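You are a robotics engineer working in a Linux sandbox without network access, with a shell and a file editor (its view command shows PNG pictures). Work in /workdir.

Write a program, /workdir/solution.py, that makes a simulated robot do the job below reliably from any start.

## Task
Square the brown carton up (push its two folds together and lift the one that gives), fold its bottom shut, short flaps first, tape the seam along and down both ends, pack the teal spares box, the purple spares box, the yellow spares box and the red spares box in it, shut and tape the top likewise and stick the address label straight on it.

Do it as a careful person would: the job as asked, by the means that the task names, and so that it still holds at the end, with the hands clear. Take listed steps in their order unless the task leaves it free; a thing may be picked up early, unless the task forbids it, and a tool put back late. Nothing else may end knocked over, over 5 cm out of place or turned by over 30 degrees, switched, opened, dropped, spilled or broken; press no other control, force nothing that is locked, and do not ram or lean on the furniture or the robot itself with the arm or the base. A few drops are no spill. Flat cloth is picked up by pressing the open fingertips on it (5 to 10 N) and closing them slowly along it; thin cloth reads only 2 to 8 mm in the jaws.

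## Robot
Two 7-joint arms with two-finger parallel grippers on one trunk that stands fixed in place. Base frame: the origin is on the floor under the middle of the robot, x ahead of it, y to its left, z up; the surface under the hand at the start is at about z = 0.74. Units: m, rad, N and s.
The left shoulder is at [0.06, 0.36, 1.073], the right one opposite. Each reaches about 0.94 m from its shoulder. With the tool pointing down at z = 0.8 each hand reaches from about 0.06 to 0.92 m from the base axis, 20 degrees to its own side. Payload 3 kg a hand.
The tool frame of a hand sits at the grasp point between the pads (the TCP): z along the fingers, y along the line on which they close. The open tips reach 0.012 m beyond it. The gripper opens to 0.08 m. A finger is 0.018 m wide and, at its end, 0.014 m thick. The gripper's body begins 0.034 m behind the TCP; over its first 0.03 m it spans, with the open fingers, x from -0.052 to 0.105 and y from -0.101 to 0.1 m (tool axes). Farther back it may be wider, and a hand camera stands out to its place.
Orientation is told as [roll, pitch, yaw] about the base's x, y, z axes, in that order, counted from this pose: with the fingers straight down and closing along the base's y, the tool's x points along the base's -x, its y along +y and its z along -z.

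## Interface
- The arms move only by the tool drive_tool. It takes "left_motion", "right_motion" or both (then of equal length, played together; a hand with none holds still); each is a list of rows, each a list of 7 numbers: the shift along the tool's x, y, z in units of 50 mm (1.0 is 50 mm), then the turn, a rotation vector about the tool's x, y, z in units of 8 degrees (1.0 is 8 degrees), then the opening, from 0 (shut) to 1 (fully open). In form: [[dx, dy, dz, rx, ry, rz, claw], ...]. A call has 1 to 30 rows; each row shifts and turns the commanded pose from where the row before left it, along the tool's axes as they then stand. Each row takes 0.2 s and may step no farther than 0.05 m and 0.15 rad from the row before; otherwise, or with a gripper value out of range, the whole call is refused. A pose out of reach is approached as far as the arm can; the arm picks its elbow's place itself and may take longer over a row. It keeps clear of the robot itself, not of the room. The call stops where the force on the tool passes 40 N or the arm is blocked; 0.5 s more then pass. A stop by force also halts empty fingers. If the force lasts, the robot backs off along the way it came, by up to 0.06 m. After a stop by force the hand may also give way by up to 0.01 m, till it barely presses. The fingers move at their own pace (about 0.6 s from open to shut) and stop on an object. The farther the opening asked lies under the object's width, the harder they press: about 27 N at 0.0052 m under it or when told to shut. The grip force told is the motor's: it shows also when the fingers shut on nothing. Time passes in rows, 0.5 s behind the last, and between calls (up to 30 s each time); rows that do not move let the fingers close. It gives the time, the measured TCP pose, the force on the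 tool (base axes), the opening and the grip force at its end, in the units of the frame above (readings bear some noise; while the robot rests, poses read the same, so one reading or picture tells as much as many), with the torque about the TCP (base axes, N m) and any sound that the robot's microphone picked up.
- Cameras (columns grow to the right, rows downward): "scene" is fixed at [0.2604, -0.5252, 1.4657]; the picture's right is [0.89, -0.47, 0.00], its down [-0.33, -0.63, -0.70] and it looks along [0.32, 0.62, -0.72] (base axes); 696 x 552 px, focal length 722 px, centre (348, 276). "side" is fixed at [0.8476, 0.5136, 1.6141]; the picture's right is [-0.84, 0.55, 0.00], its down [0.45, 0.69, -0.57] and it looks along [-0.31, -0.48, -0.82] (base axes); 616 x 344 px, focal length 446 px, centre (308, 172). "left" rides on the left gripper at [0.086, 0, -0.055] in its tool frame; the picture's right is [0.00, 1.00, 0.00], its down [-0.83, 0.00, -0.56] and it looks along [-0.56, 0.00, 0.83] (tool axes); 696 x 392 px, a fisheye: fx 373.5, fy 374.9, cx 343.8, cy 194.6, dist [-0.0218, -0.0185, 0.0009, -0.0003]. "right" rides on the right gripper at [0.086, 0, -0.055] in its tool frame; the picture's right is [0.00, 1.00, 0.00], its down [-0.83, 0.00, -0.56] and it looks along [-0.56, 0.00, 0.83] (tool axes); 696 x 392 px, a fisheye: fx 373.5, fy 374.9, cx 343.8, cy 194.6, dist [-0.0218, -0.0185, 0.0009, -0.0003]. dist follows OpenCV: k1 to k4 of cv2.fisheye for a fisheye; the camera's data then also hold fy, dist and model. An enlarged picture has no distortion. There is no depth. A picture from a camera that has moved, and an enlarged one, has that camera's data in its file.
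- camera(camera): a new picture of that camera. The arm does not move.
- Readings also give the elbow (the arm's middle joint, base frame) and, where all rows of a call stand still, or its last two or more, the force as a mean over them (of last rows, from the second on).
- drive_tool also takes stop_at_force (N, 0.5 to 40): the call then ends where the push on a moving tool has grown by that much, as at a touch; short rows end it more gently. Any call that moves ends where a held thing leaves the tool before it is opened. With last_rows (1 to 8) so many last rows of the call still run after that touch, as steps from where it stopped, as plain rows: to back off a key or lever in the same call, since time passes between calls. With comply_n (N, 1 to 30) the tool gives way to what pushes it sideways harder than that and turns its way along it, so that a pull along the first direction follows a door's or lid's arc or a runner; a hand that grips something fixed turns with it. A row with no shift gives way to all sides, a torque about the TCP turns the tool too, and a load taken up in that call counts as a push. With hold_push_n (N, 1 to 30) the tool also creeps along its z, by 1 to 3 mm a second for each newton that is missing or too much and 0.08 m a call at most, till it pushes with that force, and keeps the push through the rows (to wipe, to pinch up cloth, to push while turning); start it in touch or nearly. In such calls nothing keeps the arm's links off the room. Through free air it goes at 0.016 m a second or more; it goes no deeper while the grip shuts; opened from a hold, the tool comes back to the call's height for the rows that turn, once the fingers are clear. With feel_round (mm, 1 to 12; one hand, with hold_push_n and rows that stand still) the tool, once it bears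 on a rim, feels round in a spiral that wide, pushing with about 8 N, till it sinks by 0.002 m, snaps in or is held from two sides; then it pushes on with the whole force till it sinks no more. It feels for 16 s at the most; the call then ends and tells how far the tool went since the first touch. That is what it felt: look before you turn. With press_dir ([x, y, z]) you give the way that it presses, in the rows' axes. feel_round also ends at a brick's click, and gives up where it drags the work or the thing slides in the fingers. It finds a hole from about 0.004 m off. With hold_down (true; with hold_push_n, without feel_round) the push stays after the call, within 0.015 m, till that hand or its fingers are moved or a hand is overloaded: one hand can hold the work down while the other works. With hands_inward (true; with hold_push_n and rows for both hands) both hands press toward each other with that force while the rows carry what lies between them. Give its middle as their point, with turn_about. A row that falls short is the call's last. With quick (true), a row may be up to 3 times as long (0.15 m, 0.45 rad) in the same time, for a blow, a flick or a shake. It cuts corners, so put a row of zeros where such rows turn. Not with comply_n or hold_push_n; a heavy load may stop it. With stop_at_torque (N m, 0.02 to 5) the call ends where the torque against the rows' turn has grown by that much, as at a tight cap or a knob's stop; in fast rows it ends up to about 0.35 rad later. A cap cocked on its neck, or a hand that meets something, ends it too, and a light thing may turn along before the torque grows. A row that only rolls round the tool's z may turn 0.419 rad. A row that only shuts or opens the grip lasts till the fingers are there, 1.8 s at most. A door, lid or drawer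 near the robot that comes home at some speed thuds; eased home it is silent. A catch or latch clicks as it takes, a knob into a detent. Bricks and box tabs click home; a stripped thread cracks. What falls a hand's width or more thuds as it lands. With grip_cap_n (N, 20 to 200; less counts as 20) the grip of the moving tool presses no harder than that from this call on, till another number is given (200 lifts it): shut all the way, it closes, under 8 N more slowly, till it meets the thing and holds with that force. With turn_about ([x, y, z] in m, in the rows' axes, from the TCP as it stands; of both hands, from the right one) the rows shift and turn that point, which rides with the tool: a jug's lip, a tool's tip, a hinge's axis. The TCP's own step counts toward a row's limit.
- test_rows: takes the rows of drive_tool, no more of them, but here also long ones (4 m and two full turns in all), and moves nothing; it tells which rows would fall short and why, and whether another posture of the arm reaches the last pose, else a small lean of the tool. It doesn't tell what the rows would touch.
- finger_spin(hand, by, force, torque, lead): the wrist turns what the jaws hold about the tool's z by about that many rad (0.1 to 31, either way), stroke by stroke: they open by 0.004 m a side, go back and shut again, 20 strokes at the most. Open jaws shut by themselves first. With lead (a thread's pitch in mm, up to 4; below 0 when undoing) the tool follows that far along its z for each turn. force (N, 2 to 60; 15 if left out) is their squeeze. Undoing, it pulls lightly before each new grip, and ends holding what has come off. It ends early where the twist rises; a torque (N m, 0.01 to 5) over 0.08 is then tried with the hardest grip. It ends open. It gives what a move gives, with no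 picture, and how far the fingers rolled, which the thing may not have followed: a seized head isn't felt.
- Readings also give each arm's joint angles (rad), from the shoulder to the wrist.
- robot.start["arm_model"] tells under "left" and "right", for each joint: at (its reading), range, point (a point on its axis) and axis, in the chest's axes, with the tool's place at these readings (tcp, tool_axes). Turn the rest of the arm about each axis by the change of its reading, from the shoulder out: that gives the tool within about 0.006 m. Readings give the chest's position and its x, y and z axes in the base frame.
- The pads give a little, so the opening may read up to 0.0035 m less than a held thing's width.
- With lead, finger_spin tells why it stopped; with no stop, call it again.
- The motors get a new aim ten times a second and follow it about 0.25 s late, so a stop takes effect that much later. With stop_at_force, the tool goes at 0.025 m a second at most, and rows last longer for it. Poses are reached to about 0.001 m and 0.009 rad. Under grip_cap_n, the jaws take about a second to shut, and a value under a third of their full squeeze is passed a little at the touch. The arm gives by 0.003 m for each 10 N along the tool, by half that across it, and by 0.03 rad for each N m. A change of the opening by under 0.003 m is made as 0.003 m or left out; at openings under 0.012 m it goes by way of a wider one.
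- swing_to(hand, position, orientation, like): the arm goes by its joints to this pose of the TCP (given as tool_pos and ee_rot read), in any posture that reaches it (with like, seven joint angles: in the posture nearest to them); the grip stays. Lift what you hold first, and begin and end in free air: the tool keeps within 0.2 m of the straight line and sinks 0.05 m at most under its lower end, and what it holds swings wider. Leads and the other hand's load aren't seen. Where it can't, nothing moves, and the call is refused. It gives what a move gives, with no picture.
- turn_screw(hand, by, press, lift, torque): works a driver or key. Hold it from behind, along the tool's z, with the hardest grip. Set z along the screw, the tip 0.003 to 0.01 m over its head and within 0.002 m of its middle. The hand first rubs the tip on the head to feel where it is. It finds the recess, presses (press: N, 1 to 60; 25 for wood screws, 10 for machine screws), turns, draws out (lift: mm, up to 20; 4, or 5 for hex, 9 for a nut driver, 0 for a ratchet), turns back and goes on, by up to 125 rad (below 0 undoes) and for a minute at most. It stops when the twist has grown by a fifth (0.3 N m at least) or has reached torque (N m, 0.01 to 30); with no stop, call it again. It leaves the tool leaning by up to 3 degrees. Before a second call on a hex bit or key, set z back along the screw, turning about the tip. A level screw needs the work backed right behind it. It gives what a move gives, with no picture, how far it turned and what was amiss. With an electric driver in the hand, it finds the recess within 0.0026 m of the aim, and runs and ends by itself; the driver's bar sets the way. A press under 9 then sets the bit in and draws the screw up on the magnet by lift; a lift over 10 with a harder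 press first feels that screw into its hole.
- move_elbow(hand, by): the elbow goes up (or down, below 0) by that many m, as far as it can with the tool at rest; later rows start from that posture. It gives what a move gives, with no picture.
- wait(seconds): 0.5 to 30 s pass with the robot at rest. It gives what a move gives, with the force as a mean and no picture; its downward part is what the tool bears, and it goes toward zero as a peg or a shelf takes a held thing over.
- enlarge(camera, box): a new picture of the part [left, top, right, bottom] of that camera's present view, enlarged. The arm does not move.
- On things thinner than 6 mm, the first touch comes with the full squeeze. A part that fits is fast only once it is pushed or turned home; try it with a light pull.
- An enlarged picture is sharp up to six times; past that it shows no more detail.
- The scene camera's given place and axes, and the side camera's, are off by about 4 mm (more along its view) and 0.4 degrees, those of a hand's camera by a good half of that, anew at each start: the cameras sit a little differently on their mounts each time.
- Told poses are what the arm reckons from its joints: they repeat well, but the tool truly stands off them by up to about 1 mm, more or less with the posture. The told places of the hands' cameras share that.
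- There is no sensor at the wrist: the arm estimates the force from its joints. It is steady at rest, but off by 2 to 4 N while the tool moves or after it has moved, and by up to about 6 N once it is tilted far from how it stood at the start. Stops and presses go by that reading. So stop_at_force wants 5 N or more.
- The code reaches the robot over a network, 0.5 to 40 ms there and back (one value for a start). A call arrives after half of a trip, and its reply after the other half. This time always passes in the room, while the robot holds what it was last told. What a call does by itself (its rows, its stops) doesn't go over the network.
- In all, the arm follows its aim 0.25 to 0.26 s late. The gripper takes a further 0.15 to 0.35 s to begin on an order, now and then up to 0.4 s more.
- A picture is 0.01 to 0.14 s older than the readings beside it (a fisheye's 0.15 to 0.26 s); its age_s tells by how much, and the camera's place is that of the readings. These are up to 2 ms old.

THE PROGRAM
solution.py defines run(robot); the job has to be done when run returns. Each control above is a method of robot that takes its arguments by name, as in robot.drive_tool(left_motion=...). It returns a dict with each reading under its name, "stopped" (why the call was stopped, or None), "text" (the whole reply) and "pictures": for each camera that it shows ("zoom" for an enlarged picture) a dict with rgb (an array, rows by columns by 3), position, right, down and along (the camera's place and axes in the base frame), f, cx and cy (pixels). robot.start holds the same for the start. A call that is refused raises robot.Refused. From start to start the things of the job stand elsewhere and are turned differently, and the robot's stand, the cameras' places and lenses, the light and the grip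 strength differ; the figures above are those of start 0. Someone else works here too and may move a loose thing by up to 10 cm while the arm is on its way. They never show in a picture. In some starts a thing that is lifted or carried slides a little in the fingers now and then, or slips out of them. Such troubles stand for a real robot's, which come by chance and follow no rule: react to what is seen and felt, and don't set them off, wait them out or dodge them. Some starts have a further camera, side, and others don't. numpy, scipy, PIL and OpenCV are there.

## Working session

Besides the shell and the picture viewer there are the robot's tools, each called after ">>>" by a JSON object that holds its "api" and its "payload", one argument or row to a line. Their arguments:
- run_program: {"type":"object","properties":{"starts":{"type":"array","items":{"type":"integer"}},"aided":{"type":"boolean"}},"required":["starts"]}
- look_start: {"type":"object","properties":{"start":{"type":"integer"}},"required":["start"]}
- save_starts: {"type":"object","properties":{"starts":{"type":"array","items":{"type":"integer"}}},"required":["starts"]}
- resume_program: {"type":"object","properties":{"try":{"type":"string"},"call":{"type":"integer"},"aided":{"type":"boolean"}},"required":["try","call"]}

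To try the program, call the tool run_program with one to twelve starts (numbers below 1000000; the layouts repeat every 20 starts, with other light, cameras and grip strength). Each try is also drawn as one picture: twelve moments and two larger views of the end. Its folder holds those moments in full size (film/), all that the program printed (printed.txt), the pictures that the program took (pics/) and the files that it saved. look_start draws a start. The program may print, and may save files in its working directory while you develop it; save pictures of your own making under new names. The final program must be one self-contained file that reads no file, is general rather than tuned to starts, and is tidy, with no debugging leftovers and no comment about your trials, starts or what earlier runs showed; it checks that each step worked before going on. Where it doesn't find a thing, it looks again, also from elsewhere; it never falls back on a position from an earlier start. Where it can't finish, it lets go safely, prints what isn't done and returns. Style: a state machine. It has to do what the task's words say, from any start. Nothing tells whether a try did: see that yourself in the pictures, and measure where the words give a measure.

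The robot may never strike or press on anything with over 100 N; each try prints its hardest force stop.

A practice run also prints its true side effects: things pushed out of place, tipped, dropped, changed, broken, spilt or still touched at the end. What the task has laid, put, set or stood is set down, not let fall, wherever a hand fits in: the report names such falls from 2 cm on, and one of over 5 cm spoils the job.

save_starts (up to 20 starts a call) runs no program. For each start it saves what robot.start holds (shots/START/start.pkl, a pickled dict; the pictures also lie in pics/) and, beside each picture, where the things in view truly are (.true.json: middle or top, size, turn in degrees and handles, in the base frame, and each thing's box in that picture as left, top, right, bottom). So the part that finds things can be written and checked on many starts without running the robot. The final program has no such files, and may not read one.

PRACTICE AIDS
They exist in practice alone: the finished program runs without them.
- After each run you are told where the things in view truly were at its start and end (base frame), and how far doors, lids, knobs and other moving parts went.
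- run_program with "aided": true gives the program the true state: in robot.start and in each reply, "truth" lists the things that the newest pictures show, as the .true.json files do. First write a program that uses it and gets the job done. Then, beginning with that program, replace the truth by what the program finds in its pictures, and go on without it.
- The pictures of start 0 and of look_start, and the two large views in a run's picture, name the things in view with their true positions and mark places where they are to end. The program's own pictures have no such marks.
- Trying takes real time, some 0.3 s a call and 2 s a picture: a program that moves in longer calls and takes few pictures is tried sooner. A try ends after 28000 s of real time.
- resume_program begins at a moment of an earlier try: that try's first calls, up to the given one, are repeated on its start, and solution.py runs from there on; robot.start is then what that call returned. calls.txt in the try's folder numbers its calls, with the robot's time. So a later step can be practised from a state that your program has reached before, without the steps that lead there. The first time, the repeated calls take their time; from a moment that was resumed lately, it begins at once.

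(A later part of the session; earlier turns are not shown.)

```bash
cd /workdir; cat src/p5_job.py | sed -n 1,420p
```

```text
# ------------------------------------------------------------------- the job

FOUND = 0.55                            # the share of an outline that has to be seen
SURE = 0.75                             # the share that spares a search
LONG_ANGLES = (-14, 5, 25, 50, 88)      # at which a long flap is looked for
ROOM = 0.006                            # the least gap between a hand and a thing
USUAL_PLACE = Frame(0.535, -0.09, 27)   # where both arms reach all round the carton
TAPE_LEG = 0.046                        # how far the tape goes down each end
PILE_LIMIT = 0.09                       # higher boxes would keep the flaps from shutting
LABEL_OFFSET = 0.039                    # the label's middle lies this far beside the seam
STEPS = ('square the carton up', 'fold its bottom shut', 'tape its bottom', 'pack the boxes',
         'fold its top shut', 'tape its top', 'stick the label on')
MOST_VISITS = {'clear': 18, 'pack': 7, 'tape': 6}   # without progress; 5 for the other states


class Job:
    """The state machine: each state is a method that returns the next one."""

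    def __init__(self, robot):
        self.robot = robot
        self.arms = Arms(robot)
        self.eyes = {hand: Eye() for hand in HANDS}
        self.carton, self.label = FlatCarton(), Label()
        self.leaflet, self.gun = Leaflet(), Gun()
        self.boxes = [Box(colour, size) for colour, size in BOX_SIZES.items()]
        self.place = USUAL_PLACE
        self.gun_place = None           # where the gun is put down
        self.parked = 0.0               # how far that is to the right of where it belongs
        self.piles = {-1: 0.0, 1: 0.0}  # the heights of the boxes in each half of the carton
        self.held = None
        self.done = 0                   # how many of the STEPS
        self.visits = Counter()

    def run(self):
        state = self.survey
        while state:
            name = state.__name__
            visit = name, self.done // 3, len(self.boxes)
            self.visits[visit] += 1
            if self.visits[visit] > MOST_VISITS.get(name, 5):
                break
            try:
                state = state()
                self.arms.rest(*HANDS)
            except (Trouble, self.robot.Refused) as trouble:
                print(f'{name}: {trouble}')
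                if not self.let_go():
                    break
        if self.done < len(STEPS):
            print('Not done:', ', '.join(STEPS[self.done:]))

    def let_go(self):
        """Put down what is held and take both hands away; False if that fails."""
        arms = self.arms
        for _ in range(3):
            try:
                arms.settle(*HANDS)
                if arms.way_back:
                    arms.move(**arms.way_back, step=0.01, hold=3)
                if self.held and arms.width(self.held.hand) < 0.005:
                    self.held.thing.dropped, self.held = True, None
                arms.move(**{hand: backed(Goal(*arms.aim[hand]), 0.025) for hand in HANDS
                             if not (self.held and self.held.hand == hand)}, step=0.01)
                if self.held:
                    self.put_down(self.gun_place if self.held.thing is self.gun else self.held.thing)
                arms.rest(*HANDS)
                return True
            except (Trouble, self.robot.Refused) as trouble:
                print(f'letting go: {trouble}')
        return False

    # ---- looking

    def shoot(self, *hands):
        return [View(self.robot.camera(camera=hand)['pictures'][hand], self.eyes[hand],
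                     self.arms.pose(hand), self.arms.width(hand)) for hand in hands]

    def look(self, **goals):
        self.arms.travel(**goals, hold=1)
        return self.shoot(*goals)

    def overview(self, yaw=0):
        views = []
        for ahead, tilt in ((-0.06, 2), (0.13, 20)):
            views += self.look(**{
                hand: viewpoint(Frame(0.55, s * 0.26, yaw)(ahead), 0.53 / cos(tilt), yaw, tilt)
                for hand, s in SIDE.items()})
        return views

    def find(self, thing, views):
        """Fit a thing where it was, else search near there, then everywhere; True if found."""
        if isinstance(thing, Box) and thing.dropped:
            found = [box for box in thing.stances() if self.find(box, views)]
            if found:
                vars(thing).update(vars(max(found, key=lambda box: box.support)))
            return bool(found)
        before = thing.values.copy()
        for radius in (0, 0.13, 3):
            allowed = around(before, radius)
            if isinstance(thing, Box):
                allowed &= ~around(self.gun.frame(*ROLL), 0.07) & ~around(self.gun.frame(-0.09), 0.08)
            if allowed.any():
                thing.search(views, allowed)
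            fit([thing], views)
            if thing.support > (FOUND if radius and not thing.dropped else SURE):
                return True
        thing.values[:] = thing.prior[:] = before
        return False

    def still_there(self, thing, views):
        """Refine a thing's place from close by; True if it has not been moved."""
        before = thing.values.copy()
        fit([thing], views, reaches=(12, 6, 6))
        shift = thing.values - before
        return thing.support > FOUND and np.hypot(*shift[:2]) < 0.008 and abs(shift[2]) < 6

    def locate(self, *things):
        """Find things on the table, looking from other sides for those that are missed."""
        for yaw in (0, 70, -70):
            views = self.overview(yaw)
            things = [thing for thing in things if not self.find(thing, views)]
            if not things:
                return
        raise Trouble('not found: ' + ', '.join(type(thing).__name__ for thing in things))

    def look_at_carton(self, *guesses):
        """See which of the guesses the carton is, where it is, and how its flaps stand."""
        views, frame = [], self.carton.frame
        for swing in (35, -25):
            views += self.look(**{
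                hand: viewpoint(frame(z=guesses[0].middle), 0.45, frame.yaw - s * 90 - swing, 32)
                for hand, s in SIDE.items()})
            found = [guess for guess in guesses if self.find(guess, views)]
            if found:
                self.carton = carton = max(found, key=lambda guess: guess.support)
                if isinstance(carton, Carton) and not carton.lying:
                    for k, angles in ((6, LONG_ANGLES), (7, LONG_ANGLES), (4, (0, 88)), (5, (0, 88))):
                        try_values(carton, views, k, angles, margin=200)
                    fit([carton], views)
                return carton
        raise Trouble('the carton is not as it should be')

    def look_at_flaps(self, *angles):
        """Look at the standing carton, whose flaps should have one of these (short, long) angles."""
        frame, shut = self.carton.frame, self.carton.shut
        return self.look_at_carton(*(Carton(frame, False, shut, *pair) for pair in angles))

    def come_to_carton(self, left, right):
        """Travel to goals near the carton, and see that it is still there."""
        self.arms.travel(left, right, hold=1)
        if not self.still_there(copy.deepcopy(self.carton), self.shoot(*HANDS)):
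            raise Trouble('the carton has moved')

    # ---- picking and placing

    def reach_down(self, hand, grasp):
        arms = self.arms
        arms.settle(hand)
        arms.go(hand, backed(grasp, 0.07))
        if arms.go(hand, grasp, step=0.01, hold=1, touch=12):
            raise Trouble('the fingers met something on the way down')

    def pick_up(self, hand, thing, grasp, width):
        """Shut the fingers on a thing of that width and lift it."""
        arms = self.arms
        arms.go(hand, grasp._replace(grip=0.0), hold=4)
        if not width - 0.005 < arms.width(hand) < width + 0.003:
            arms.go(hand, [grasp, grasp], hold=3)
            raise Trouble(f'the {hand} hand did not get hold of the thing')
        self.held = Held(thing, hand, grasp, width)
        self.check_hold()
        arms.go(hand, lifting(thing, grasp), step=0.015, turn=5.0)

    def check_hold(self, *views):
        """See that the held thing is still there, and how it has slid in the fingers."""
        held = self.held
        if self.arms.width(held.hand) < 0.005:
            raise Trouble(f'the {held.hand} hand has lost what it held')
        views = [*views, *self.shoot(held.hand)]
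        before, held.pose = held.values.copy(), self.arms.pose(held.hand)
        held.spread[0] = 0.0001 if held.thing is self.gun and len(views) == 1 else 0.005
        for turn in (0, 20, -20, 40, -40):
            held.values[:] = held.prior[:] = before + (0, 0, 0, turn, 0)
            fit([held], views, reaches=(24, 12, 6, 3))
            if held.support > FOUND:
                return
        held.values[:] = before

    def put_down(self, place):
        """Set the held thing down so that it lies like place, a thing of its kind."""
        arms, held = self.arms, self.held
        grasp = carried(held.grasp, held.thing, place)
        way = lifting(place, grasp)[::-1]
        above = way[0]._replace(p=way[0].p + 0.03 * UP)
        here = arms.aim[held.hand][0]
        if held.thing is not self.gun:
            arms.travel(left=above, hold=1)
        elif np.hypot(*(here - above.p)[:2]) > 0.16:
            arms.go('right', [Goal(at_height(here, GUN_HEIGHT)), gun_aloft(place), above], hold=1)
        else:
            arms.go('right', above, hold=1)
        self.check_hold()
        arms.go(held.hand, [held.corrected(goal) for goal in way[:-1]], step=0.015, turn=5.0)
        arms.go(held.hand, held.corrected(grasp), step=0.005, hold=2, touch=12)
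        arms.go(held.hand, Goal(grip=grasp.grip), hold=3)
        self.held = None
        held.thing.values[:] = held.thing.prior[:] = place.values
        held.thing.dropped = False
        arms.go(held.hand, backed(Goal(*arms.aim[held.hand]), 0.08), step=0.02)

    def take_box(self, box, packing, obstacles):
        """Take a box with the left hand, after a last look at it."""
        for last in (False, True):
            grasp = best_grasp(box, packing, obstacles)
            if grasp is None:
                raise Trouble(f'no room for the hand at the {box.colour} box')
            if last:
                break
            if not self.still_there(box, self.look(left=backed(grasp, 0.13)._replace(grip=1.0))):
                raise Trouble(f'the {box.colour} box has moved')
        if np.trace(grasp.R.T @ self.arms.aim['left'][1]) < 2.9:
            self.arms.travel(left=backed(grasp, 0.13))
        across = abs(box.frame.R.T @ grasp.R[:, 1])
        self.reach_down('left', grasp)
        self.pick_up('left', box, grasp, box.size[across.argmax()])

    def take_gun(self):
        """Take the gun with a finger against its roll, which keeps it from prying the jaws open."""
        arms, gun = self.arms, self.gun
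        views = self.look(right=viewpoint(gun.frame(-0.02), 0.3, gun.frame.yaw + 90, 8))
        if not self.still_there(gun, views):
            self.locate(gun)
            raise Trouble('the tape gun has moved')
        if not self.still_there(gun, views + self.look(right=on_handle(gun, -0.012, 0.2, 1.0))):
            raise Trouble('the tape gun has moved')
        if not gun.dropped:
            self.gun_place = Gun(*gun.values)
        self.reach_down('right', on_handle(gun, -0.012))
        arms.go('right', Goal(grip=0.34), hold=3)
        arms.go('right', on_handle(gun, 0.005, grip=0.34), step=0.004, hold=1)
        gun.values[:2] = gun.frame(0.005)[:2]
        self.pick_up('right', gun, on_handle(gun), 0.023)

    def shift_gun(self, distance):
        """Set the gun down that much further to the right."""
        self.take_gun()
        self.gun_place.values[1] -= distance
        self.parked += distance
        self.put_down(self.gun_place)

    # ---- making room

    def fixed(self):
        return [self.label, self.leaflet]

    def others(self, box):
        return [*self.fixed(), self.gun, *(other for other in self.boxes if other is not box)]

    def stages(self, place):
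        """The carton at a working place: on its open top, on its side and upright."""
        return (Carton(place, lying=False, shut=False),
                Carton(Frame(*place.origin[:2], 8), lying=True, shut=True),
                Carton(place, lying=False, shut=True, long=-15))

    def work_sweep(self, place):
        """Points of the room that the work at a place needs once the carton stands."""
        inverted, lying, upright = self.stages(place)
        taping = gun_at(upright.top, HALF_LENGTH + 0.03, -TAPE_LEG, -8)
        return np.concatenate([LAY_DOWN.sweep(inverted, lying), SET_UPRIGHT.sweep(lying, upright),
                               gun_points(taping), hand_points([beside_seam(upright.top, 0)])])

    def choose_place(self):
        """The working place nearest to the usual one that keeps clear of the fixed things."""
        def merit(shift):
            place = Frame(*(USUAL_PLACE.origin[:2] + shift), USUAL_PLACE.yaw)
            room = min(clearance(self.work_sweep(place), self.fixed()),
                       clearance(hand_points(label_pinch(self.label)), self.stages(place)[2:]))
            return min(room, 0.015) - 0.05 * np.hypot(*shift), *place.origin[:2]
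        _, x, y = max(map(merit, product((0, -0.025, -0.05), np.arange(-0.08, 0.03, 0.02))))
        return Frame(x, y, USUAL_PLACE.yaw)

    def opening_sweep(self, flat):
        """Points of the room that squaring the carton and standing it up need."""
        standing = STAND_UP.sweep(Carton(flat, lying=True, shut=False), self.stages(self.place)[0])
        return np.concatenate([squaring_sweep(flat), standing,
                               body_points(FlatCarton(*flat.origin[:2], flat.yaw))])

    def make_room(self, points):
        """Move the gun or one box out of the way; False if all is clear already."""
        upright = self.stages(self.place)[2]
        if clearance(points, [self.gun]) < ROOM / 2:
            self.park_gun(points)
            return True
        awkward = [box for box in self.boxes if clearance(points, [box]) < ROOM / 2
                   or best_grasp(box, True, [upright, *self.others(box)]) is None]
        if not awkward:
            return False
        nearness = {box: np.linalg.norm(box.frame() - awkward[0].frame()) for box in self.boxes}
        for box in awkward + sorted(self.boxes, key=nearness.get):
            if self.shift_box(box, points, upright) or box in awkward and self.drag_box(box):
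                return True
        raise Trouble('there is no room for the boxes')

    def park_gun(self, points):
        for distance in np.arange(0.02, 0.15, 0.01):
            if clearance(points, [Gun(*(self.gun.values - vec(0, distance, 0)))]) > 2 * ROOM:
                break
        self.shift_gun(distance)

    def shift_box(self, box, points, upright):
        """Set a box down where it is out of the way and easy to pack, if that can be."""
        obstacles = [self.carton, *self.others(box)]
        grasp = best_grasp(box, False, obstacles)
        if grasp is None:
            return False
        spots = sorted(product(np.arange(0.45, 0.73, 0.03), np.arange(0.17, 0.42, 0.03), (0, -90)),
                       key=lambda spot: np.hypot(*(spot[:2] - box.values[:2])) - spot[2] / 3000)
        others = [other for other in self.boxes if other is not box]
        easy = [other for other in others if best_grasp(other, True, [upright, *self.others(other)])]
        for x, y, yaw in spots:
            moved = box.at(x, y, yaw + box.frame.yaw - twist('left', grasp))
            if (clearance(body_points(moved), obstacles) > 0.025
                    and clearance(points, [moved]) > 2 * ROOM
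                    and clearance(left_arm_points([carried(grasp, box, moved)]), obstacles) > ROOM
                    and best_grasp(moved, True, [upright, *self.others(box)])
                    and all(best_grasp(other, True, [upright, moved, *self.others(other)])
                            for other in easy)):
                self.take_box(box, False, obstacles)
                self.put_down(moved)
                return True
        return False

    def drag_box(self, box):
        """Draw a box that cannot be gripped out into the open, if that can be."""
        obstacles = [self.carton, *self.others(box)]
        least = min(clearance(body_points(box), obstacles) - 0.001, ROOM)
        for distance, heading in product((0.035, 0.06), range(-180, 180, 30)):
            shift = rz(heading) @ vec(distance, 0, 0)
            moved = box.at(*(box.values[:2] + shift[:2]), box.frame.yaw)
            way = np.concatenate([body_points(box) + u * shift for u in (0.1, 0.3, 0.6)])
            if (clearance(way, obstacles) < least or not within_reach(moved)
                    or clearance(body_points(moved), obstacles) < 0.02
                    or best_grasp(moved, False, obstacles) is None):
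                continue
            for start in box_presses(box):
                end = carried(start, box, moved)
                if (clearance(left_arm_points([start, backed(start, 0.05), end]), obstacles) > ROOM
                        and leftmost(end) < FREE_TO_THE_LEFT + 0.025):
                    self.drag('left', start, end)
                    return True
        return False

    def drag(self, hand, start, end):
        """Press the fingertips on a thing at start and draw it along to end."""
        arms = self.arms
        arms.travel(**{hand: backed(start, 0.05)})
        arms.go(hand, backed(start, 0.008), step=0.01, hold=1)
        arms.go(hand, [start, end], step=0.004, turn=1.0, hold=1)
        arms.go(hand, backed(end, 0.05), step=0.02)

    # ---- states

    def survey(self):
        """Find all things, and learn from several views how the cameras sit."""
        things = [self.carton, self.label, self.leaflet, self.gun, *self.boxes]
        views = self.overview()
        for thing in things:
            self.find(thing, views)
        for yaw in (-75, 85):
            views += self.look(left=viewpoint(vec(0.58, 0.22, TABLE), 0.38, yaw, 10),
                               right=viewpoint(vec(0.58, -0.3, TABLE), 0.38, yaw, 10))
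        missed = [thing for thing in things if not self.find(thing, views)]
        seen = [thing for thing in things if thing not in missed + [self.leaflet]]
        fit(seen, views, self.eyes.values(), (10, 6, 4, 3))
        fit([self.leaflet], views)
        if missed:
            self.locate(*missed)
        self.place = self.choose_place()
        return self.clear

    def clear(self):
        """Make room round the flat carton and at the working place, and draw it straight."""
        self.locate(self.carton, self.gun, *self.boxes)
        flat = target = self.carton.frame
        if not -8 < flat.yaw < 16 or clearance(self.opening_sweep(flat), self.fixed()) < ROOM:
            target = next((place for place in flat_places(flat)
                           if clearance(self.opening_sweep(place), self.fixed()) > 2 * ROOM), flat)
        midway = FlatCarton(*(flat.origin + target.origin)[:2] / 2, (flat.yaw + target.yaw) / 2)
        if self.make_room(np.concatenate([body_points(midway), self.opening_sweep(target),
                                          self.work_sweep(self.place)])):
            return self.clear
        if target is not flat:
            self.drag('right', on_flat(flat), on_flat(target))
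            return self.clear
        return self.square

    def square(self):
        """Push the two folds together, lift the one that gives, and bend it past square."""
        arms = self.arms
        arms.travel(*squaring_approach(self.carton.frame)[0], hold=1)
        for lower in (False, True):
            if not self.still_there(self.carton, self.shoot(*HANDS)):
                return self.clear
            if not lower:
                flat = self.carton.frame
                arms.settle(*HANDS)
                arms.both(squaring_approach(flat)[1:2], hold=1)
        if arms.both(squaring_approach(flat)[2:], step=0.01, hold=1, touch=12):
            return self.clear
        arms.both(squaring_arc(flat, [2]), step=0.003, hold=1)
        arms.both(squaring_arc(flat, np.linspace(2, 20, 13)[1:]), hold=2)
        arms.both(squaring_arc(flat, np.linspace(20, OVERBEND, 27)[1:]), hold=2)
        arms.wait(25)
        arms.wait(25)
        arms.both(squaring_lay_down(flat), hold=2)
        arms.both(squaring_release(flat)[:1], step=0.004, hold=2)
        arms.both(squaring_release(flat)[1:], step=0.02)
        return self.stand_up

    def turn_over(self, turn, end):
```

```bash
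cd /workdir; cat src/p5_job.py | sed -n 420,720p
```

```text
    def turn_over(self, turn, end):
        """Take the carton between both hands and set it down a quarter turn on."""
        arms, start = self.arms, self.carton
        arms.rest(*HANDS)
        arms.travel(*pair(over_side, start))
        arms.both([turn.at(start, 0, 0.025, 0.08, max(turn.swing, -20)), turn.at(start, 0, 0.025, 0.06)])
        if arms.both([turn.at(start, 0, 0.025)], step=0.02, hold=1, touch=12):
            raise Trouble('the hands met something beside the carton')
        arms.both([turn.at(start, 0, 0.003)], step=0.01, hold=2)
        free = arms.force('left') - arms.force('right')
        arms.both([turn.at(start, 0, -0.005)], step=0.002, hold=2)
        squeeze = (arms.force('left') - arms.force('right') - free) @ start.frame.R[:, 1] / 2
        if abs(squeeze) < 2:
            raise Trouble('the carton is not between the hands')
        arms.both(turn.carry(start, end, -0.005), step=0.015, hold=1)
        arms.both([turn.at(end, 90, -0.005)], step=0.003, hold=2)
        arms.both([turn.at(end, 90, 0.025), turn.at(end, 90, 0.03, 0.06)], step=0.012)
        self.carton = end
        arms.both([pair(over_side, end)])

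    def stand_up(self):
        """Stand the squared carton on its open top."""
        frame = self.carton.frame
        carton = self.look_at_carton(Carton(frame, lying=True, shut=False),
                                     Carton(frame, lying=False, shut=False),
                                     FlatCarton(*frame.origin[:2], frame.yaw))
        if isinstance(carton, FlatCarton):
            return self.clear
        self.done = 1
        if not carton.lying:
            return self.spread
        self.turn_over(STAND_UP, self.stages(self.place)[0])
        return self.stand_up

    def spread(self):
        """Bend the long flaps outward, out of the way of the short ones."""
        carton = self.look_at_flaps((0, 0), (88, 20))
        arms, top = self.arms, carton.top
        first = np.clip(carton.flaps[2:].max(), 0, 35)
        self.come_to_carton(*pair(in_long_flap, top, first, 0.01, 0.05))
        angles = np.linspace(-10, -38 if carton.shut else -30, 3)
        arms.both([pair(in_long_flap, top, first, 0.012)]
                  + [pair(in_long_flap, top, angle) for angle in angles], step=0.01, hold=3)
        arms.both([pair(in_long_flap, top, -5, 0.004, above) for above in (0, 0.05)], step=0.02)
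        return self.pack if carton.shut else self.fold_short

    def fold_short(self):
        """Fold the short flaps in, well past level, so that they stay down."""
        carton = self.look_at_flaps((0, -12), (88, -12))
        if carton.flaps[2:].max() > -3:
            return self.spread
        arms, top = self.arms, carton.top
        self.come_to_carton(*pair(on_short_flap, top, 0, 0.012, 0.05))
        arms.both([pair(on_short_flap, top, 0, 0.012)], step=0.02)
        arms.both([pair(on_short_flap, top, a) for a in np.linspace(0, 159, 18)[1:]],
                  step=0.012, hold=2)
        arms.wait(25)
        arms.both([pair(on_short_flap, top, a) for a in np.linspace(159, 70, 10)[1:]], step=0.012)
        arms.both([pair(on_short_flap, top, 70, 0, 0.08)])
        return self.fold_long

    def fold_long(self):
        """Fold the long flaps down over the short ones."""
        carton = self.look_at_flaps((88, -12), (88, 50))
        if carton.flaps[2:].min() > 35:
            return self.tape
        if carton.flaps[:2].min() < 60 or carton.flaps[2:].max() > -3:
            return self.fold_short
        arms, top = self.arms, carton.top
        self.come_to_carton(*pair(on_long_flap, top, -20, 0.014, 0.05))
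        arms.both([pair(on_long_flap, top, -20, 0.012)]
                  + [pair(on_long_flap, top, a) for a in np.linspace(-20, 91, 16)],
                  step=0.012, hold=2)
        arms.wait(20)
        arms.both([pair(on_long_flap, top, 91, 0, 0.08)], step=0.01)
        return self.tape

    def tape(self):
        """Tape the seam from the far end to the near one while the left hand holds it shut."""
        carton = self.look_at_flaps((88, 50), (88, 85))
        if carton.flaps[2:].min() < 35:
            return self.fold_long
        self.done = 5 if carton.shut else 2
        arms, top = self.arms, carton.top.moved(z=SKIN)
        arms.rest(*HANDS)
        self.take_gun()
        arms.move(viewpoint(top(0.04, -0.18, 0.1), 0.4, top.yaw - 90, 55),
                  [gun_aloft(self.gun), gun_at(top, 0.06, 0.04, 10, y=-0.18)], hold=1)
        self.check_hold(*self.shoot('left'))
        if abs(self.held.values[0]) > 0.006 or abs(self.held.values[3]) > 8:
            raise Trouble('the tape gun has slid in the fingers')
        arms.travel(left=on_seam(top, 0.08), hold=1)
        if not self.still_there(copy.deepcopy(carton), self.shoot('left')):
            raise Trouble('the carton has moved')
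        arms.go('left', on_seam(top, 0.04))
        arms.go('left', on_seam(top, -0.005), step=0.006, hold=2)
        self.tape_far_end(top)
        arms.go('left', [Goal(top(-0.05, 0, 0.05)), Goal(top(-0.04, 0.12, 0.08)), beside_seam(top, 0.03)])
        arms.go('left', beside_seam(top, -0.008), step=0.008, hold=2)
        self.tape_near_end(top)
        arms.go('left', beside_seam(top, 0.1))
        self.put_down(self.gun_place)
        return self.check_tape

    def roll(self, top, slant, *path, step=0.008):
        """Take the roller along a path of (x, z) over the seam; True if tape is heard to unwind."""
        self.arms.heard = ''
        self.arms.go('right', [self.held.corrected(gun_at(top, x, z, slant)) for x, z in path],
                     step=step, turn=3.5, hold=2)
        return 'rip' in self.arms.heard

    def tape_far_end(self, top):
        """Press the tape's end onto the far wall and roll up over the edge."""
        arms, r, wall = self.arms, ROLLER_RADIUS, HALF_LENGTH + SKIN
        arms.go('right', [gun_at(top, 0.15, 0.03, 0, y=-0.05), gun_at(top, 0.15, -0.03, 5)])
        self.check_hold()
        self.roll(top, 5, (wall + r + 0.006, -TAPE_LEG))
        for x in wall + r - np.arange(0.005, 0.016, 0.002):
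            if self.roll(top, 5, (x, -TAPE_LEG), step=0.004):
                break
        x -= 0.004
        self.roll(top, 5, (x, -TAPE_LEG))
        if not self.roll(top, 5, (x, 0.004)):
            raise Trouble('the tape does not stick to the far wall')
        self.roll(top, 5, (x, r + 0.003), (wall - 0.012, r + 0.003), step=0.004)
        free = arms.force('right')[2]
        self.roll(top, 5, (wall - 0.014, r - 0.005), step=0.004)
        push = arms.force('right')[2] - free
        self.held.values[0] -= np.clip(push - 12, -10, 10) * 0.0004
        self.roll(top, 5, (wall - 0.018, r - 0.005), (0.07, r - 0.005))

    def tape_near_end(self, top):
        """Roll along the seam and down the near wall, and cut the tape there."""
        arms, r, wall = self.arms, ROLLER_RADIUS, -HALF_LENGTH - SKIN
        self.check_hold()
        if not self.roll(top, 5, (wall + 0.006, r - 0.005)):
            raise Trouble('the tape does not stick to the seam')
        self.roll(top, 15, (wall + 0.006, r - 0.001))
        self.roll(top, 72, (wall + 0.006, r - 0.001))
        self.check_hold()
        self.roll(top, 72, (wall - 0.004, r - 0.001), (wall - 0.011, 0.007), (wall - r - 0.001, -0.004))
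        for x in wall - r + np.arange(0.005, 0.012, 0.003):
            self.roll(top, 72, (x, -0.008), step=0.004)
            if self.roll(top, 72, (x, -TAPE_LEG)):
                break
        self.roll(top, 72, (wall - r + 0.001, -TAPE_LEG))
        for depth in (-0.006, -0.002, 0.001, 0.004, 0.006, 0.008, 0.01, 0.012):
            blade = gun_at(top, wall + depth, 0.026 - TAPE_LEG, 36, point=BLADE)
            arms.go('right', self.held.corrected(blade), step=0.004, turn=3.5, hold=2)
            if 'snap' in arms.heard:
                break
        else:
            raise Trouble('the tape was not cut')
        arms.go('right', arms.shifted('right', -0.03 * top.R[:, 0]), step=0.01)

    def check_tape(self):
        """See that the flaps stay shut and the tape runs along the seam and down both ends."""
        carton = self.look_at_flaps((88, 85), (88, 50))
        top, views = carton.top.moved(z=SKIN), self.shoot(*HANDS)
        views += self.look(**{hand: viewpoint(top(s * 0.1, 0, -0.02), 0.3, top.yaw - s * 90 - 60, 35)
                              for hand, s in SIDE.items()})
        if carton.flaps[2:].min() < 70 or not tape_shows(views, top):
            print('check_tape: the tape is not as it should be')
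            return self.tape
        self.done = 6 if carton.shut else 3
        return self.stick_label if carton.shut else self.lay_down

    def lay_down(self):
        """Turn the carton onto its side."""
        frame = self.carton.frame
        if self.look_at_carton(Carton(frame, False, False, 88, 85), Carton(frame, True, True)).lying:
            return self.set_upright
        self.turn_over(LAY_DOWN, self.stages(self.place)[1])
        return self.lay_down

    def set_upright(self):
        """Turn the carton onto its taped bottom."""
        frame = self.carton.frame
        if not self.look_at_carton(Carton(frame, True, True), Carton(frame, False, True)).lying:
            return self.spread
        self.turn_over(SET_UPRIGHT, Carton(self.place, lying=False, shut=True))
        return self.set_upright

    def pack(self):
        """See which boxes are in the carton, and fetch the next one."""
        carton = self.look_at_flaps((0, -14))
        view, = self.look(left=viewpoint(carton.frame(z=0.05), 0.34, carton.frame.yaw - 90, 0))
        self.boxes = [box for box in self.boxes if area_inside(view, carton, box) < 0.0005]
        if not self.boxes:
            self.done = 4
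            return self.fold_short
        if carton.flaps[2:].max() > -6:
            return self.spread
        self.locate(*self.boxes)
        self.arms.rest('right')
        box = self.boxes[0]
        if best_grasp(box, True, [carton, *self.others(box)]) is None:
            self.make_room(body_points(carton))
        else:
            self.take_box(box, True, [carton, *self.others(box)])
            self.set_in(box)
        return self.pack

    def set_in(self, box):
        """Lower the held box onto the lower of the two piles in the carton, if it has room there."""
        arms, frame = self.arms, self.carton.frame
        for side in sorted(self.piles, key=self.piles.get):
            R = frame.R @ rz(side * 90) @ ry(PACKING_TILT) @ DOWN
            above, near, lowest = (Goal(frame(0, side * 0.021, z), R, 0.0) for z in (0.26, 0.16, 0.057))
            arms.travel(left=above, hold=1)
            self.check_hold()
            if abs(self.held.values[3]) > 9:
                raise Trouble(f'the {box.colour} box has slid in the fingers')
            if not self.still_there(copy.deepcopy(self.carton), self.shoot('right')):
                raise Trouble('the carton has moved')
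            arms.settle('left')
            arms.go('left', near, step=0.02)
            touched = arms.go('left', lowest, step=0.005, hold=2, touch=9)
            reached = arms.pose('left')[0][2] - TABLE + grip_depth(box, True)
            self.piles[side] = reached if touched else self.piles[side] + box.size[2]
            if reached < PILE_LIMIT:
                arms.go('left', Goal(grip=(box.size[1] + 0.012) / OPENING), hold=3)
                self.held = None
                arms.go('left', Goal(above.p), step=0.02)
                return
            arms.go('left', above, step=0.02)
        raise Trouble(f'the {box.colour} box does not go in')

    def stick_label(self):
        """Peel the label off its feeder, lay it beside the seam and press it on."""
        arms, label = self.arms, self.label
        view = viewpoint(label.frame(z=FEEDER_HEIGHT), 0.24, label.frame.yaw, 15)
        if not self.find(label, self.look(left=view)):
            self.locate(label)
            raise Trouble('the label has moved')
        first, before, under, pinch = label_pinch(label)
        upright = pinching(label.frame.yaw, 90)
        arms.travel(left=Goal(first.p + 0.08 * UP, upright, first.grip))
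        arms.go('left', first, hold=1)
        arms.settle('left')
        arms.go('left', [before, under], step=0.01, hold=2)
        arms.go('left', pinch, step=0.004, hold=2)
        arms.go('left', Goal(grip=0.0), hold=4)
        arms.go('left', [Goal(pinch.p + label.frame.R @ vec(x, 0, z)) for x, z in
                         ((0.005, 0.02), (0.022, 0.05), (0.04, 0.08), (0.04, 0.13))], step=0.008, hold=2)
        face = label.frame.to_base(lattice((-0.01, 0.02, 0.05), (-0.033, 0, 0.033), [FEEDER_HEIGHT]))
        if np.nanmean(share(self.shoot('left'), 'white', face)) > 0.4:
            raise Trouble('the label is still on its feeder')
        if not self.still_there(copy.deepcopy(self.carton), self.shoot('right')):
            top = self.carton.top
            self.find(self.carton, self.look(right=viewpoint(top(), 0.4, top.yaw + 90, 32)))
        spot = self.carton.top.moved(y=LABEL_OFFSET, z=SKIN)
        arms.go('left', [Goal(arms.aim['left'][0] + vec(-0.03, 0, 0.06), upright),
                         Goal(spot(-0.01, 0, 0.16), pinching(spot.yaw, 90)),
                         Goal(spot(-0.005, 0, 0.12), pinching(spot.yaw, 45))], hold=2)
        arms.go('left', [Goal(spot(x, 0, z), pinching(spot.yaw, steep)) for x, z, steep in
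                         ((-0.005, 0.085, 45), (-0.015, 0.07, 45), (-0.026, 0.052, 46),
                          (-0.034, 0.038, 48))], step=0.005, hold=2)
        R = spot.R @ rx(10) @ ry(22) @ rz(170) @ DOWN
        touching = spot(0.046, 0, 0.009 * sin(22) + 0.014 * sin(10)) - TIP * R[:, 2]
        away = Goal(spot(0.13, -0.12, 0.13), rz(160) @ DOWN, 0.0)
        arms.travel(right=away)
        arms.go('right', [Goal(spot(0.1, 0, 0.06), R), Goal(touching + 0.02 * UP)], hold=1)
        arms.go('right', Goal(touching - 0.004 * UP), step=0.004, hold=2)
        arms.go('left', Goal(spot(-0.03, 0, 0.04), grip=0.15), hold=3)
        arms.go('left', Goal(spot(-0.065, 0, 0.045)), step=0.003, hold=2)
        arms.go('left', Goal(spot(-0.104, 0.02, 0.1)))
        arms.go('right', [Goal(spot(0.06, 0, 0.05)), away])
        arms.rest('right')
        arms.travel(left=Goal(spot(0.04, 0, 0.04), spot.R @ DOWN, 0.0))
        for x in (0.04, 0.0, -0.04):
            arms.go('left', [Goal(spot(x, 0, 0.03)), Goal(spot(x, 0, TIP - 0.004))], step=0.006, hold=2)
            arms.go('left', Goal(spot(x, 0, 0.04)), step=0.01)
        return self.finish

    def finish(self):
        """See that the label sticks straight, and leave the gun where it was found."""
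        top = self.carton.top
        stuck = Label(*top(y=LABEL_OFFSET)[:2], top.yaw)
        stuck.base = top.origin[2] + SKIN - FEEDER_HEIGHT
        fit([stuck], self.look(left=viewpoint(top(), 0.3, top.yaw, 10)), reaches=(24, 12, 6, 3))
        if stuck.support > SURE and abs(stuck.frame.yaw - top.yaw) < 5:
            self.done = 7
        if self.parked or self.gun.dropped:
            self.arms.rest('left')
            self.shift_gun(-self.parked)
        return None


def run(robot):
    Job(robot).run()
```

```bash
cd /workdir; cat src/p4_poses.py
```

```text
# ------------------------------------------------------------ room for a hand

HAND_BODY = np.concatenate([
    lattice((-0.022, 0, 0.022), np.linspace(-0.101, 0.101, 11), (-0.034, -0.07, -0.105)),
    lattice((-0.052, -0.035, 0.035), (-0.03, 0, 0.03), (-0.036, -0.07, -0.105)),
    lattice((0.06, 0.085, 0.11), (-0.015, 0.015), (-0.043, -0.081)),
    *[level(circle(vec(0, 0), 0.048, 10), z) for z in (-0.13, -0.16, -0.19, -0.22, -0.25)]])


def hand_points(goals):
    """Points on a hand's surface at each of these goals."""
    clouds = []
    for p, R, grip in goals:
        fingers = [(x, s * (grip * OPENING / 2 + y), z) for x in (-0.009, 0.009) for s in (1, -1)
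                   for y, z in ((0, TIP), (0.014, TIP), (0.018, -0.008), (0.026, -0.025))]
        clouds.append(np.concatenate([HAND_BODY, fingers]) @ R.T + p)
    return np.concatenate(clouds)


def body_points(thing):
    """Points that fill a thing's lower part."""
    return thing.frame.to_base(np.concatenate([
        lattice(np.linspace(x0, x1, int((x1 - x0) / 0.02) + 2),
                np.linspace(y0, y1, int((y1 - y0) / 0.02) + 2), [0.005, min(height, 0.08)])
        for x0, x1, y0, y1, height in thing.blocks]))


def clearance(points, things):
    """The least distance from the points to the things; below 0 inside one."""
    least = 1.0
    for thing in things:
        local = thing.frame.to_local(points)
        for x0, x1, y0, y1, height in thing.blocks:
            outside = np.maximum(vec(x0, y0, -1) - local, local - vec(x1, y1, height))
            distance = np.linalg.norm(np.maximum(outside, 0), axis=1)
            least = min(least, (distance + np.minimum(outside.max(axis=1), 0)).min())
    return least


def swept(pairs):
    return hand_points([goal for pair in pairs for goal in pair])


# --------------------------------------------------------- poses of the hands

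FINGER_EDGE = vec(0.009, 0.0, TIP)      # the fingertips' edge on the camera's side


def pair(goal_of, *args):
    """The goals of both hands; goal_of takes +1 for the left one, -1 for the right."""
    return goal_of(1, *args), goal_of(-1, *args)


def leaning(s, lean, twist):
    """Tool axes leaning out to side s; twist 90 has the camera inside, -90 outside."""
    return rx(-s * lean) @ rz(s * twist) @ DOWN


def on_fold(s, flat, angle, roll, corner, sink):
    """Fingertips on a fold, with the walls opened to angle and the long one raised by roll."""
    own, other = (roll, angle - roll) if s > 0 else (angle - roll, roll)
    length, under = (0.22, 0.002) if s > 0 else (0.16, 0.007 + sink)
    squeeze = np.interp(angle, [2, 8, 20, 40, 70], [0.013, 0.011, 0.004, 0.002, 0.001])
    R = flat.R @ leaning(s, np.clip(other - 28, 0, 52), -s * 90)
    y = corner + s * (length * cos(own) + 2 * SKIN * sin(max(own, other)) - squeeze)
    z = 2 * SKIN * max(cos(own), cos(other)) + length * sin(own)
    return Goal(flat(0, y, z) - R @ (FINGER_EDGE * (-s, 1, 1) - under * UP), R, 0.6)


OVERBEND = 135                          # the creases give only when bent well past square
LYING_CORNER = 0.09


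def squaring_approach(flat):
    def beside(s, gap, height):
        goal = on_fold(s, flat, 2, 0, -0.03, 0)
        return goal._replace(p=goal.p + flat.R @ vec(0, s * (0.013 + gap), height))
    return [pair(beside, *place) for place in ((0.008, 0.12), (0.008, 0.03), (0.004, 0.0))]


def squaring_arc(flat, angles):
    return [pair(on_fold, flat, angle, np.interp(angle, [16, 60, 180], [0, 30, 90]),
                 np.interp(angle, [40, 70, 130], [-0.03, -0.005, LYING_CORNER]),
                 np.interp(angle, [60, OVERBEND], [0, 0.003])) for angle in angles]


def squaring_lay_down(flat):
    pairs = []
    for u in np.linspace(0, 1, 26)[1:]:
        angle = np.interp(u, [0, 0.4, 1], [OVERBEND, 108, 93])
        short = np.interp(u, [0, 0.4, 1], [OVERBEND / 2, 45, 12])
        pairs.append(pair(on_fold, flat, angle, angle - short, LYING_CORNER, 0.003))
    return pairs


def squaring_release(flat):
    left, right = squaring_lay_down(flat)[-1]
    return [(left._replace(p=flat(0, y, z) - left.R @ (FINGER_EDGE * (-1, 1, 1))),
             right._replace(p=right.p + flat.R @ vec(0, -away, up)))
            for y, z, away, up in ((0.082, 0.2225, 0.04, 0.0), (0.1, 0.226, 0.04, 0.01),
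                                   (0.11, 0.25, 0.04, 0.08))]


def squaring_sweep(flat):
    pairs = (squaring_approach(flat) + squaring_arc(flat, np.linspace(2, OVERBEND, 14))
             + squaring_lay_down(flat)[::4] + squaring_release(flat))
    return swept(pairs)


def over_side(s, carton):
    """Halfway between fingers down and a hold on the carton's side."""
    return Goal(carton.frame(0, s * 0.17, carton.middle + 0.2),
                carton.frame.R @ leaning(s, 30, 60), 1.0)


class Turn:
    """A quarter turn of the carton between both hands, near side up."""

    def __init__(self, grip, swing, slope=12.0, late=0.0):
        self.grip = grip                # the fingertips' x and z from the walls' middle
        self.swing, self.slope = swing, slope
        self.late = late                # the share of the turn that keeps the first yaw

    def hold(self, s, middle, yaw, turned, gap, swing=None):
        axes = rz(yaw) @ ry(turned)
        R = axes @ ry(self.swing if swing is None else swing) @ leaning(s, 90 - self.slope, 90)
        tips = middle + axes @ vec(self.grip[0], s * (HALF_WIDTH + SKIN + gap), self.grip[1])
        return Goal(tips - R @ FINGER_EDGE, R, 1.0)

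    def at(self, carton, turned, gap, above=0.0, swing=None):
        middle = carton.frame(z=carton.middle + above)
        return pair(self.hold, middle, carton.frame.yaw, turned, gap, swing)

    def carry(self, start, end, gap):
        pairs = []
        for u in np.linspace(0, 1, 19):
            middle = start.frame() + u * (end.frame() - start.frame())
            middle[2] += 0.012 + end.middle * sin(90 * u) + start.middle * cos(90 * u)
            yaw = np.interp(u, [self.late, 1], [start.frame.yaw, end.frame.yaw])
            pairs.append(pair(self.hold, middle, yaw, 90 * u, gap))
        return pairs

    def sweep(self, start, end):
        """Points of all the room that the hands and the carton need."""
        pairs = [self.at(start, 0, 0.025), *self.carry(start, end, 0)[::3], self.at(end, 90, 0.025)]
        return np.concatenate([swept(pairs), body_points(start), body_points(end)])


STAND_UP = Turn((-0.005, 0.025), -50)
LAY_DOWN = Turn((-0.045, 0.0), -35)
SET_UPRIGHT = Turn((-0.035, 0.045), -90, slope=15, late=0.6)


def on_flap(hinge, out, angle, radius, R, face, gap, grip):
    """Fingertips on a flap folded in by angle; face +1 is its outer face, -1 its inner."""
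    along = UP * cos(angle) - out * sin(angle)
    normal = face * (out * cos(angle) + UP * sin(angle))
    stand = 0.009 * abs(normal @ R[:, 0]) + (0.014 + grip * OPENING / 2) * abs(normal @ R[:, 1])
    return Goal(hinge + radius * along + (SKIN + stand + gap) * normal - TIP * R[:, 2], R, grip)


def on_short_flap(s, top, angle, gap=0.0, above=0.0):
    R = top.R @ (ry(4) @ rz(-123) if s > 0 else ry(-10) @ rz(57)) @ DOWN
    radius = np.interp(angle, [0, 90, 130, 160], [0.06, 0.05, 0.04, 0.036])
    return on_flap(top(s * HALF_LENGTH, 0, above - SHORT_DROP), top.R @ vec(s, 0, 0),
                   angle, radius, R, 1, gap, 0.0)


def on_long_flap(s, top, angle, gap=0.0, above=0.0):
    R = top.R @ leaning(s, np.interp(angle, [0, 90], [35, 28]), -90)
    radius = np.interp(angle, [-20, 0, 90], [0.065, 0.058, 0.05])
    return on_flap(top(0, s * HALF_WIDTH, above), top.R @ vec(0, s, 0),
                   angle, radius, R, 1, gap, 1.0)


def in_long_flap(s, top, angle, gap=0.0, above=0.0):
    return on_flap(top(0, s * HALF_WIDTH, above), top.R @ vec(0, s, 0),
                   angle, 0.06, top.R @ leaning(s, 15, -90), -1, gap, 1.0)


def grip_depth(box, packing):
    """The tall boxes go in first and are taken at the top, as the hand cannot go deeper."""
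    return 0.002 if packing and box.size[2] > 0.035 else 0.007


def box_grasps(box, packing):
    """Goals that hold a box; for packing, across its width and off its middle."""
    for quarter in range(4):
        yaw = box.frame.yaw + 90 * quarter
        length, width = box.size[quarter % 2], box.size[1 - quarter % 2]
        if abs(wrap(yaw - easy_yaw('left', box.frame()))) > 155 or width > (length if packing else 0.071):
            continue
        spare = length / 2 - 0.01
        choices = ([(PACKING_TILT, min(spare, 0.054 - length / 2))] if packing
                   else product((0, -20, 20, 40), (0, 0.7 * spare, -0.7 * spare)))
        for tilt, back in choices:
            place = box.frame(z=box.size[2] - grip_depth(box, packing)) - back * rz(yaw)[:, 0]
            yield Goal(place, rz(yaw) @ ry(tilt) @ DOWN, min(1.0, (width + 0.018) / OPENING))


PACKING_TILT = 6
FREE_TO_THE_LEFT = 0.5                  # beyond this y a wall may stand


def backed(goal, distance):
    return goal._replace(p=goal.p - distance * goal.R[:, 2])


def carried(goal, before, after):
    """The goal that holds a thing at its new place as goal held it at the old."""
    turn = after.frame.R @ before.frame.R.T
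    return Goal(after.frame() + turn @ (goal.p - before.frame()), turn @ goal.R, goal.grip)


def box_presses(box):
    """Goals that press the shut fingertips on a box's top."""
    for tilt, yaw in product((0, 25, -25), (0, 45, -45, 90, -90)):
        R = rz(yaw) @ ry(tilt) @ DOWN
        yield Goal(box.frame(z=box.size[2] - 0.003 + 0.009 * sin(abs(tilt))) - TIP * R[:, 2], R, 0.0)


def flat_places(flat):
    """Places for the flat carton at which both wrists can square it, the nearest first."""
    yaw = np.clip(flat.yaw, -4, 12)
    shifts = sorted(product((0, -0.03, 0.03), np.arange(0, -0.15, -0.01)), key=np.linalg.norm)
    return [Frame(*(flat.origin[:2] + shift), yaw) for shift in shifts]


def on_flat(flat):
    """The goal that presses the fingertips on the flat carton's middle."""
    return Goal(flat(0, 0, 0.004 + TIP), flat.R @ DOWN, 1.0)


def within_reach(box):
    return 0.43 < box.values[0] < 0.78 and 0.0 < box.values[1] < 0.41


def left_arm_points(goals):
    """Points on the left hand and on the underside of its wrist at each of these goals."""
    clouds = [hand_points(goals)]
    for goal in goals:
        joint, axis = backed(goal, 0.21).p, goal.R[:, 2]
        inward = np.cross(axis, np.cross(vec(0.2, 0.33, 1.3) - joint, axis))
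        for distance in (0.02, 0.09, 0.16):
            middle = joint + distance * inward / np.linalg.norm(inward)
            clouds += [level(circle(middle, radius, 8), middle[2] - drop)
                       for radius, drop in ((0.09, 0.02), (0.05, 0.065))]
    return np.concatenate(clouds)


def leftmost(goal):
    """How far to the left the hand and its wrist reach on the way to a goal."""
    return left_arm_points([goal, backed(goal, 0.13)])[:, 1].max()


def best_grasp(box, packing, obstacles):
    """The grasp that keeps best clear of the obstacles and of the left wall, or None."""
    best, best_score = None, -np.inf
    for goal in box_grasps(box, packing):
        points = left_arm_points([backed(goal, distance) for distance in (0, 0.03, 0.07)])
        lifted = body_points(box) + UP * 0.005 - 0.045 * goal.R[:, 2]
        room = min(clearance(points, obstacles), clearance(lifted, obstacles) + 0.004,
                   points[:, 2].min() - TABLE)
        outside = max(leftmost(goal) - FREE_TO_THE_LEFT, 0)
        score = (min(room, 0.015) - 0.004 * np.hypot(*goal.R[:2, 2]) - 0.2 * outside
                 - 0.1 * np.linalg.norm((goal.p - box.frame())[:2])
                 - 0.00002 * abs(twist('left', goal) + 60))
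        if room > 0.004 and outside < 0.025 and score > best_score:
            best, best_score = goal, score
    return best


GUN_HEIGHT = 1.15                       # of the TCP: the hanging gun clears the carton


def on_handle(gun, ahead=0.0, above=0.0, grip=0.7):
    return Goal(gun.frame(*(HANDLE + (ahead, 0, above))), gun.frame.R @ DOWN, grip)


def tipped(gun, pitch, above):
    """The goal that holds the gun tipped up, with its nose that far above the table.

    The wrist swings outward as the gun tips, so a far gun is drawn nearer meanwhile.
    """
    R = gun.frame.R @ ry(pitch)
    nearer = max(gun.values[0] - 0.6, 0) * sin(pitch) / sin(65)
    height = TABLE + above + (R @ (HANDLE - NOSE))[2]
    return Goal(at_height(gun.frame(*(HANDLE - (nearer, 0, 0))), height), R @ DOWN, 0.0)


def lifting(thing, grasp):
    """The way off the table. The gun leaves it hanging, or it would turn in the fingers."""
    if isinstance(thing, Gun):
        return [tipped(thing, pitch, 0.002) for pitch in range(0, 51, 10)] + [tipped(thing, 65, 0.05)]
    return [backed(grasp, distance)._replace(grip=0.0) for distance in (0.0, 0.025, 0.06)]


def gun_aloft(gun):
    """Between the gun's place and the carton: high, and near enough for the wrist to turn."""
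    return Goal(vec(0.52, gun.values[1], GUN_HEIGHT), rz(-25) @ ry(75) @ DOWN, 0.0)


def gun_at(top, x, z, slant, y=0.0, point=ROLLER):
    """The goal that puts a point of the held gun over the seam; slant 0 has it hanging."""
    ahead, up = top.R @ vec(sin(slant), 0, -cos(slant)), top.R @ vec(cos(slant), 0, sin(slant))
    arm = point - HANDLE
    return Goal(top(x, y, z) - arm[0] * ahead - arm[1] * up,
                np.stack([-ahead, up, -np.cross(ahead, up)], 1), 0.0)


def on_seam(top, above):
    """The left hand's fingertips on both long flaps."""
    return Goal(top(-0.03, 0, TIP + above), top.R @ ry(-10) @ DOWN, 0.7)


def beside_seam(top, above):
    """The left hand's fingertips on the left flap, with the hand leaning clear of the gun."""
    R = top.R @ leaning(1, 34, -90)
    return Goal(top(0, 0.067, above) - R @ FINGER_EDGE, R, 1.0)


def gun_points(goal):
    """Points of the hand and of the gun in it."""
    outline = np.concatenate([level(circle(ROLL, 0.055), z) for z in (0, 0.058)])
    return np.concatenate([hand_points([goal]), (outline - HANDLE) @ (goal.R @ DOWN).T + goal.p])


def pinching(yaw, steep):
    """Tool axes that point along yaw, steep below level, and close over and under."""
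    return rz(yaw) @ ry(steep - 90) @ rz(-90) @ DOWN


def label_pinch(label):
    """The way onto the label's free end: the lower finger slips under it and lifts it."""
    R = pinching(label.frame.yaw, 60)
    end, ahead = label.frame(-LABEL_LENGTH / 2, 0, FEEDER_HEIGHT), label.frame.R[:, 0]
    under = end + 0.004 * ahead - 0.011 * UP + 0.022 * (ahead * sin(60) + UP * cos(60))
    under = under - TIP * R[:, 2]
    places = (under - 0.006 * ahead - 0.05 * R[:, 2], under - 0.006 * ahead, under,
              end + 0.042 * ahead - 0.034 * R[:, 2] + 0.003 * UP)
    return [Goal(place, R, 0.55) for place in places]
```

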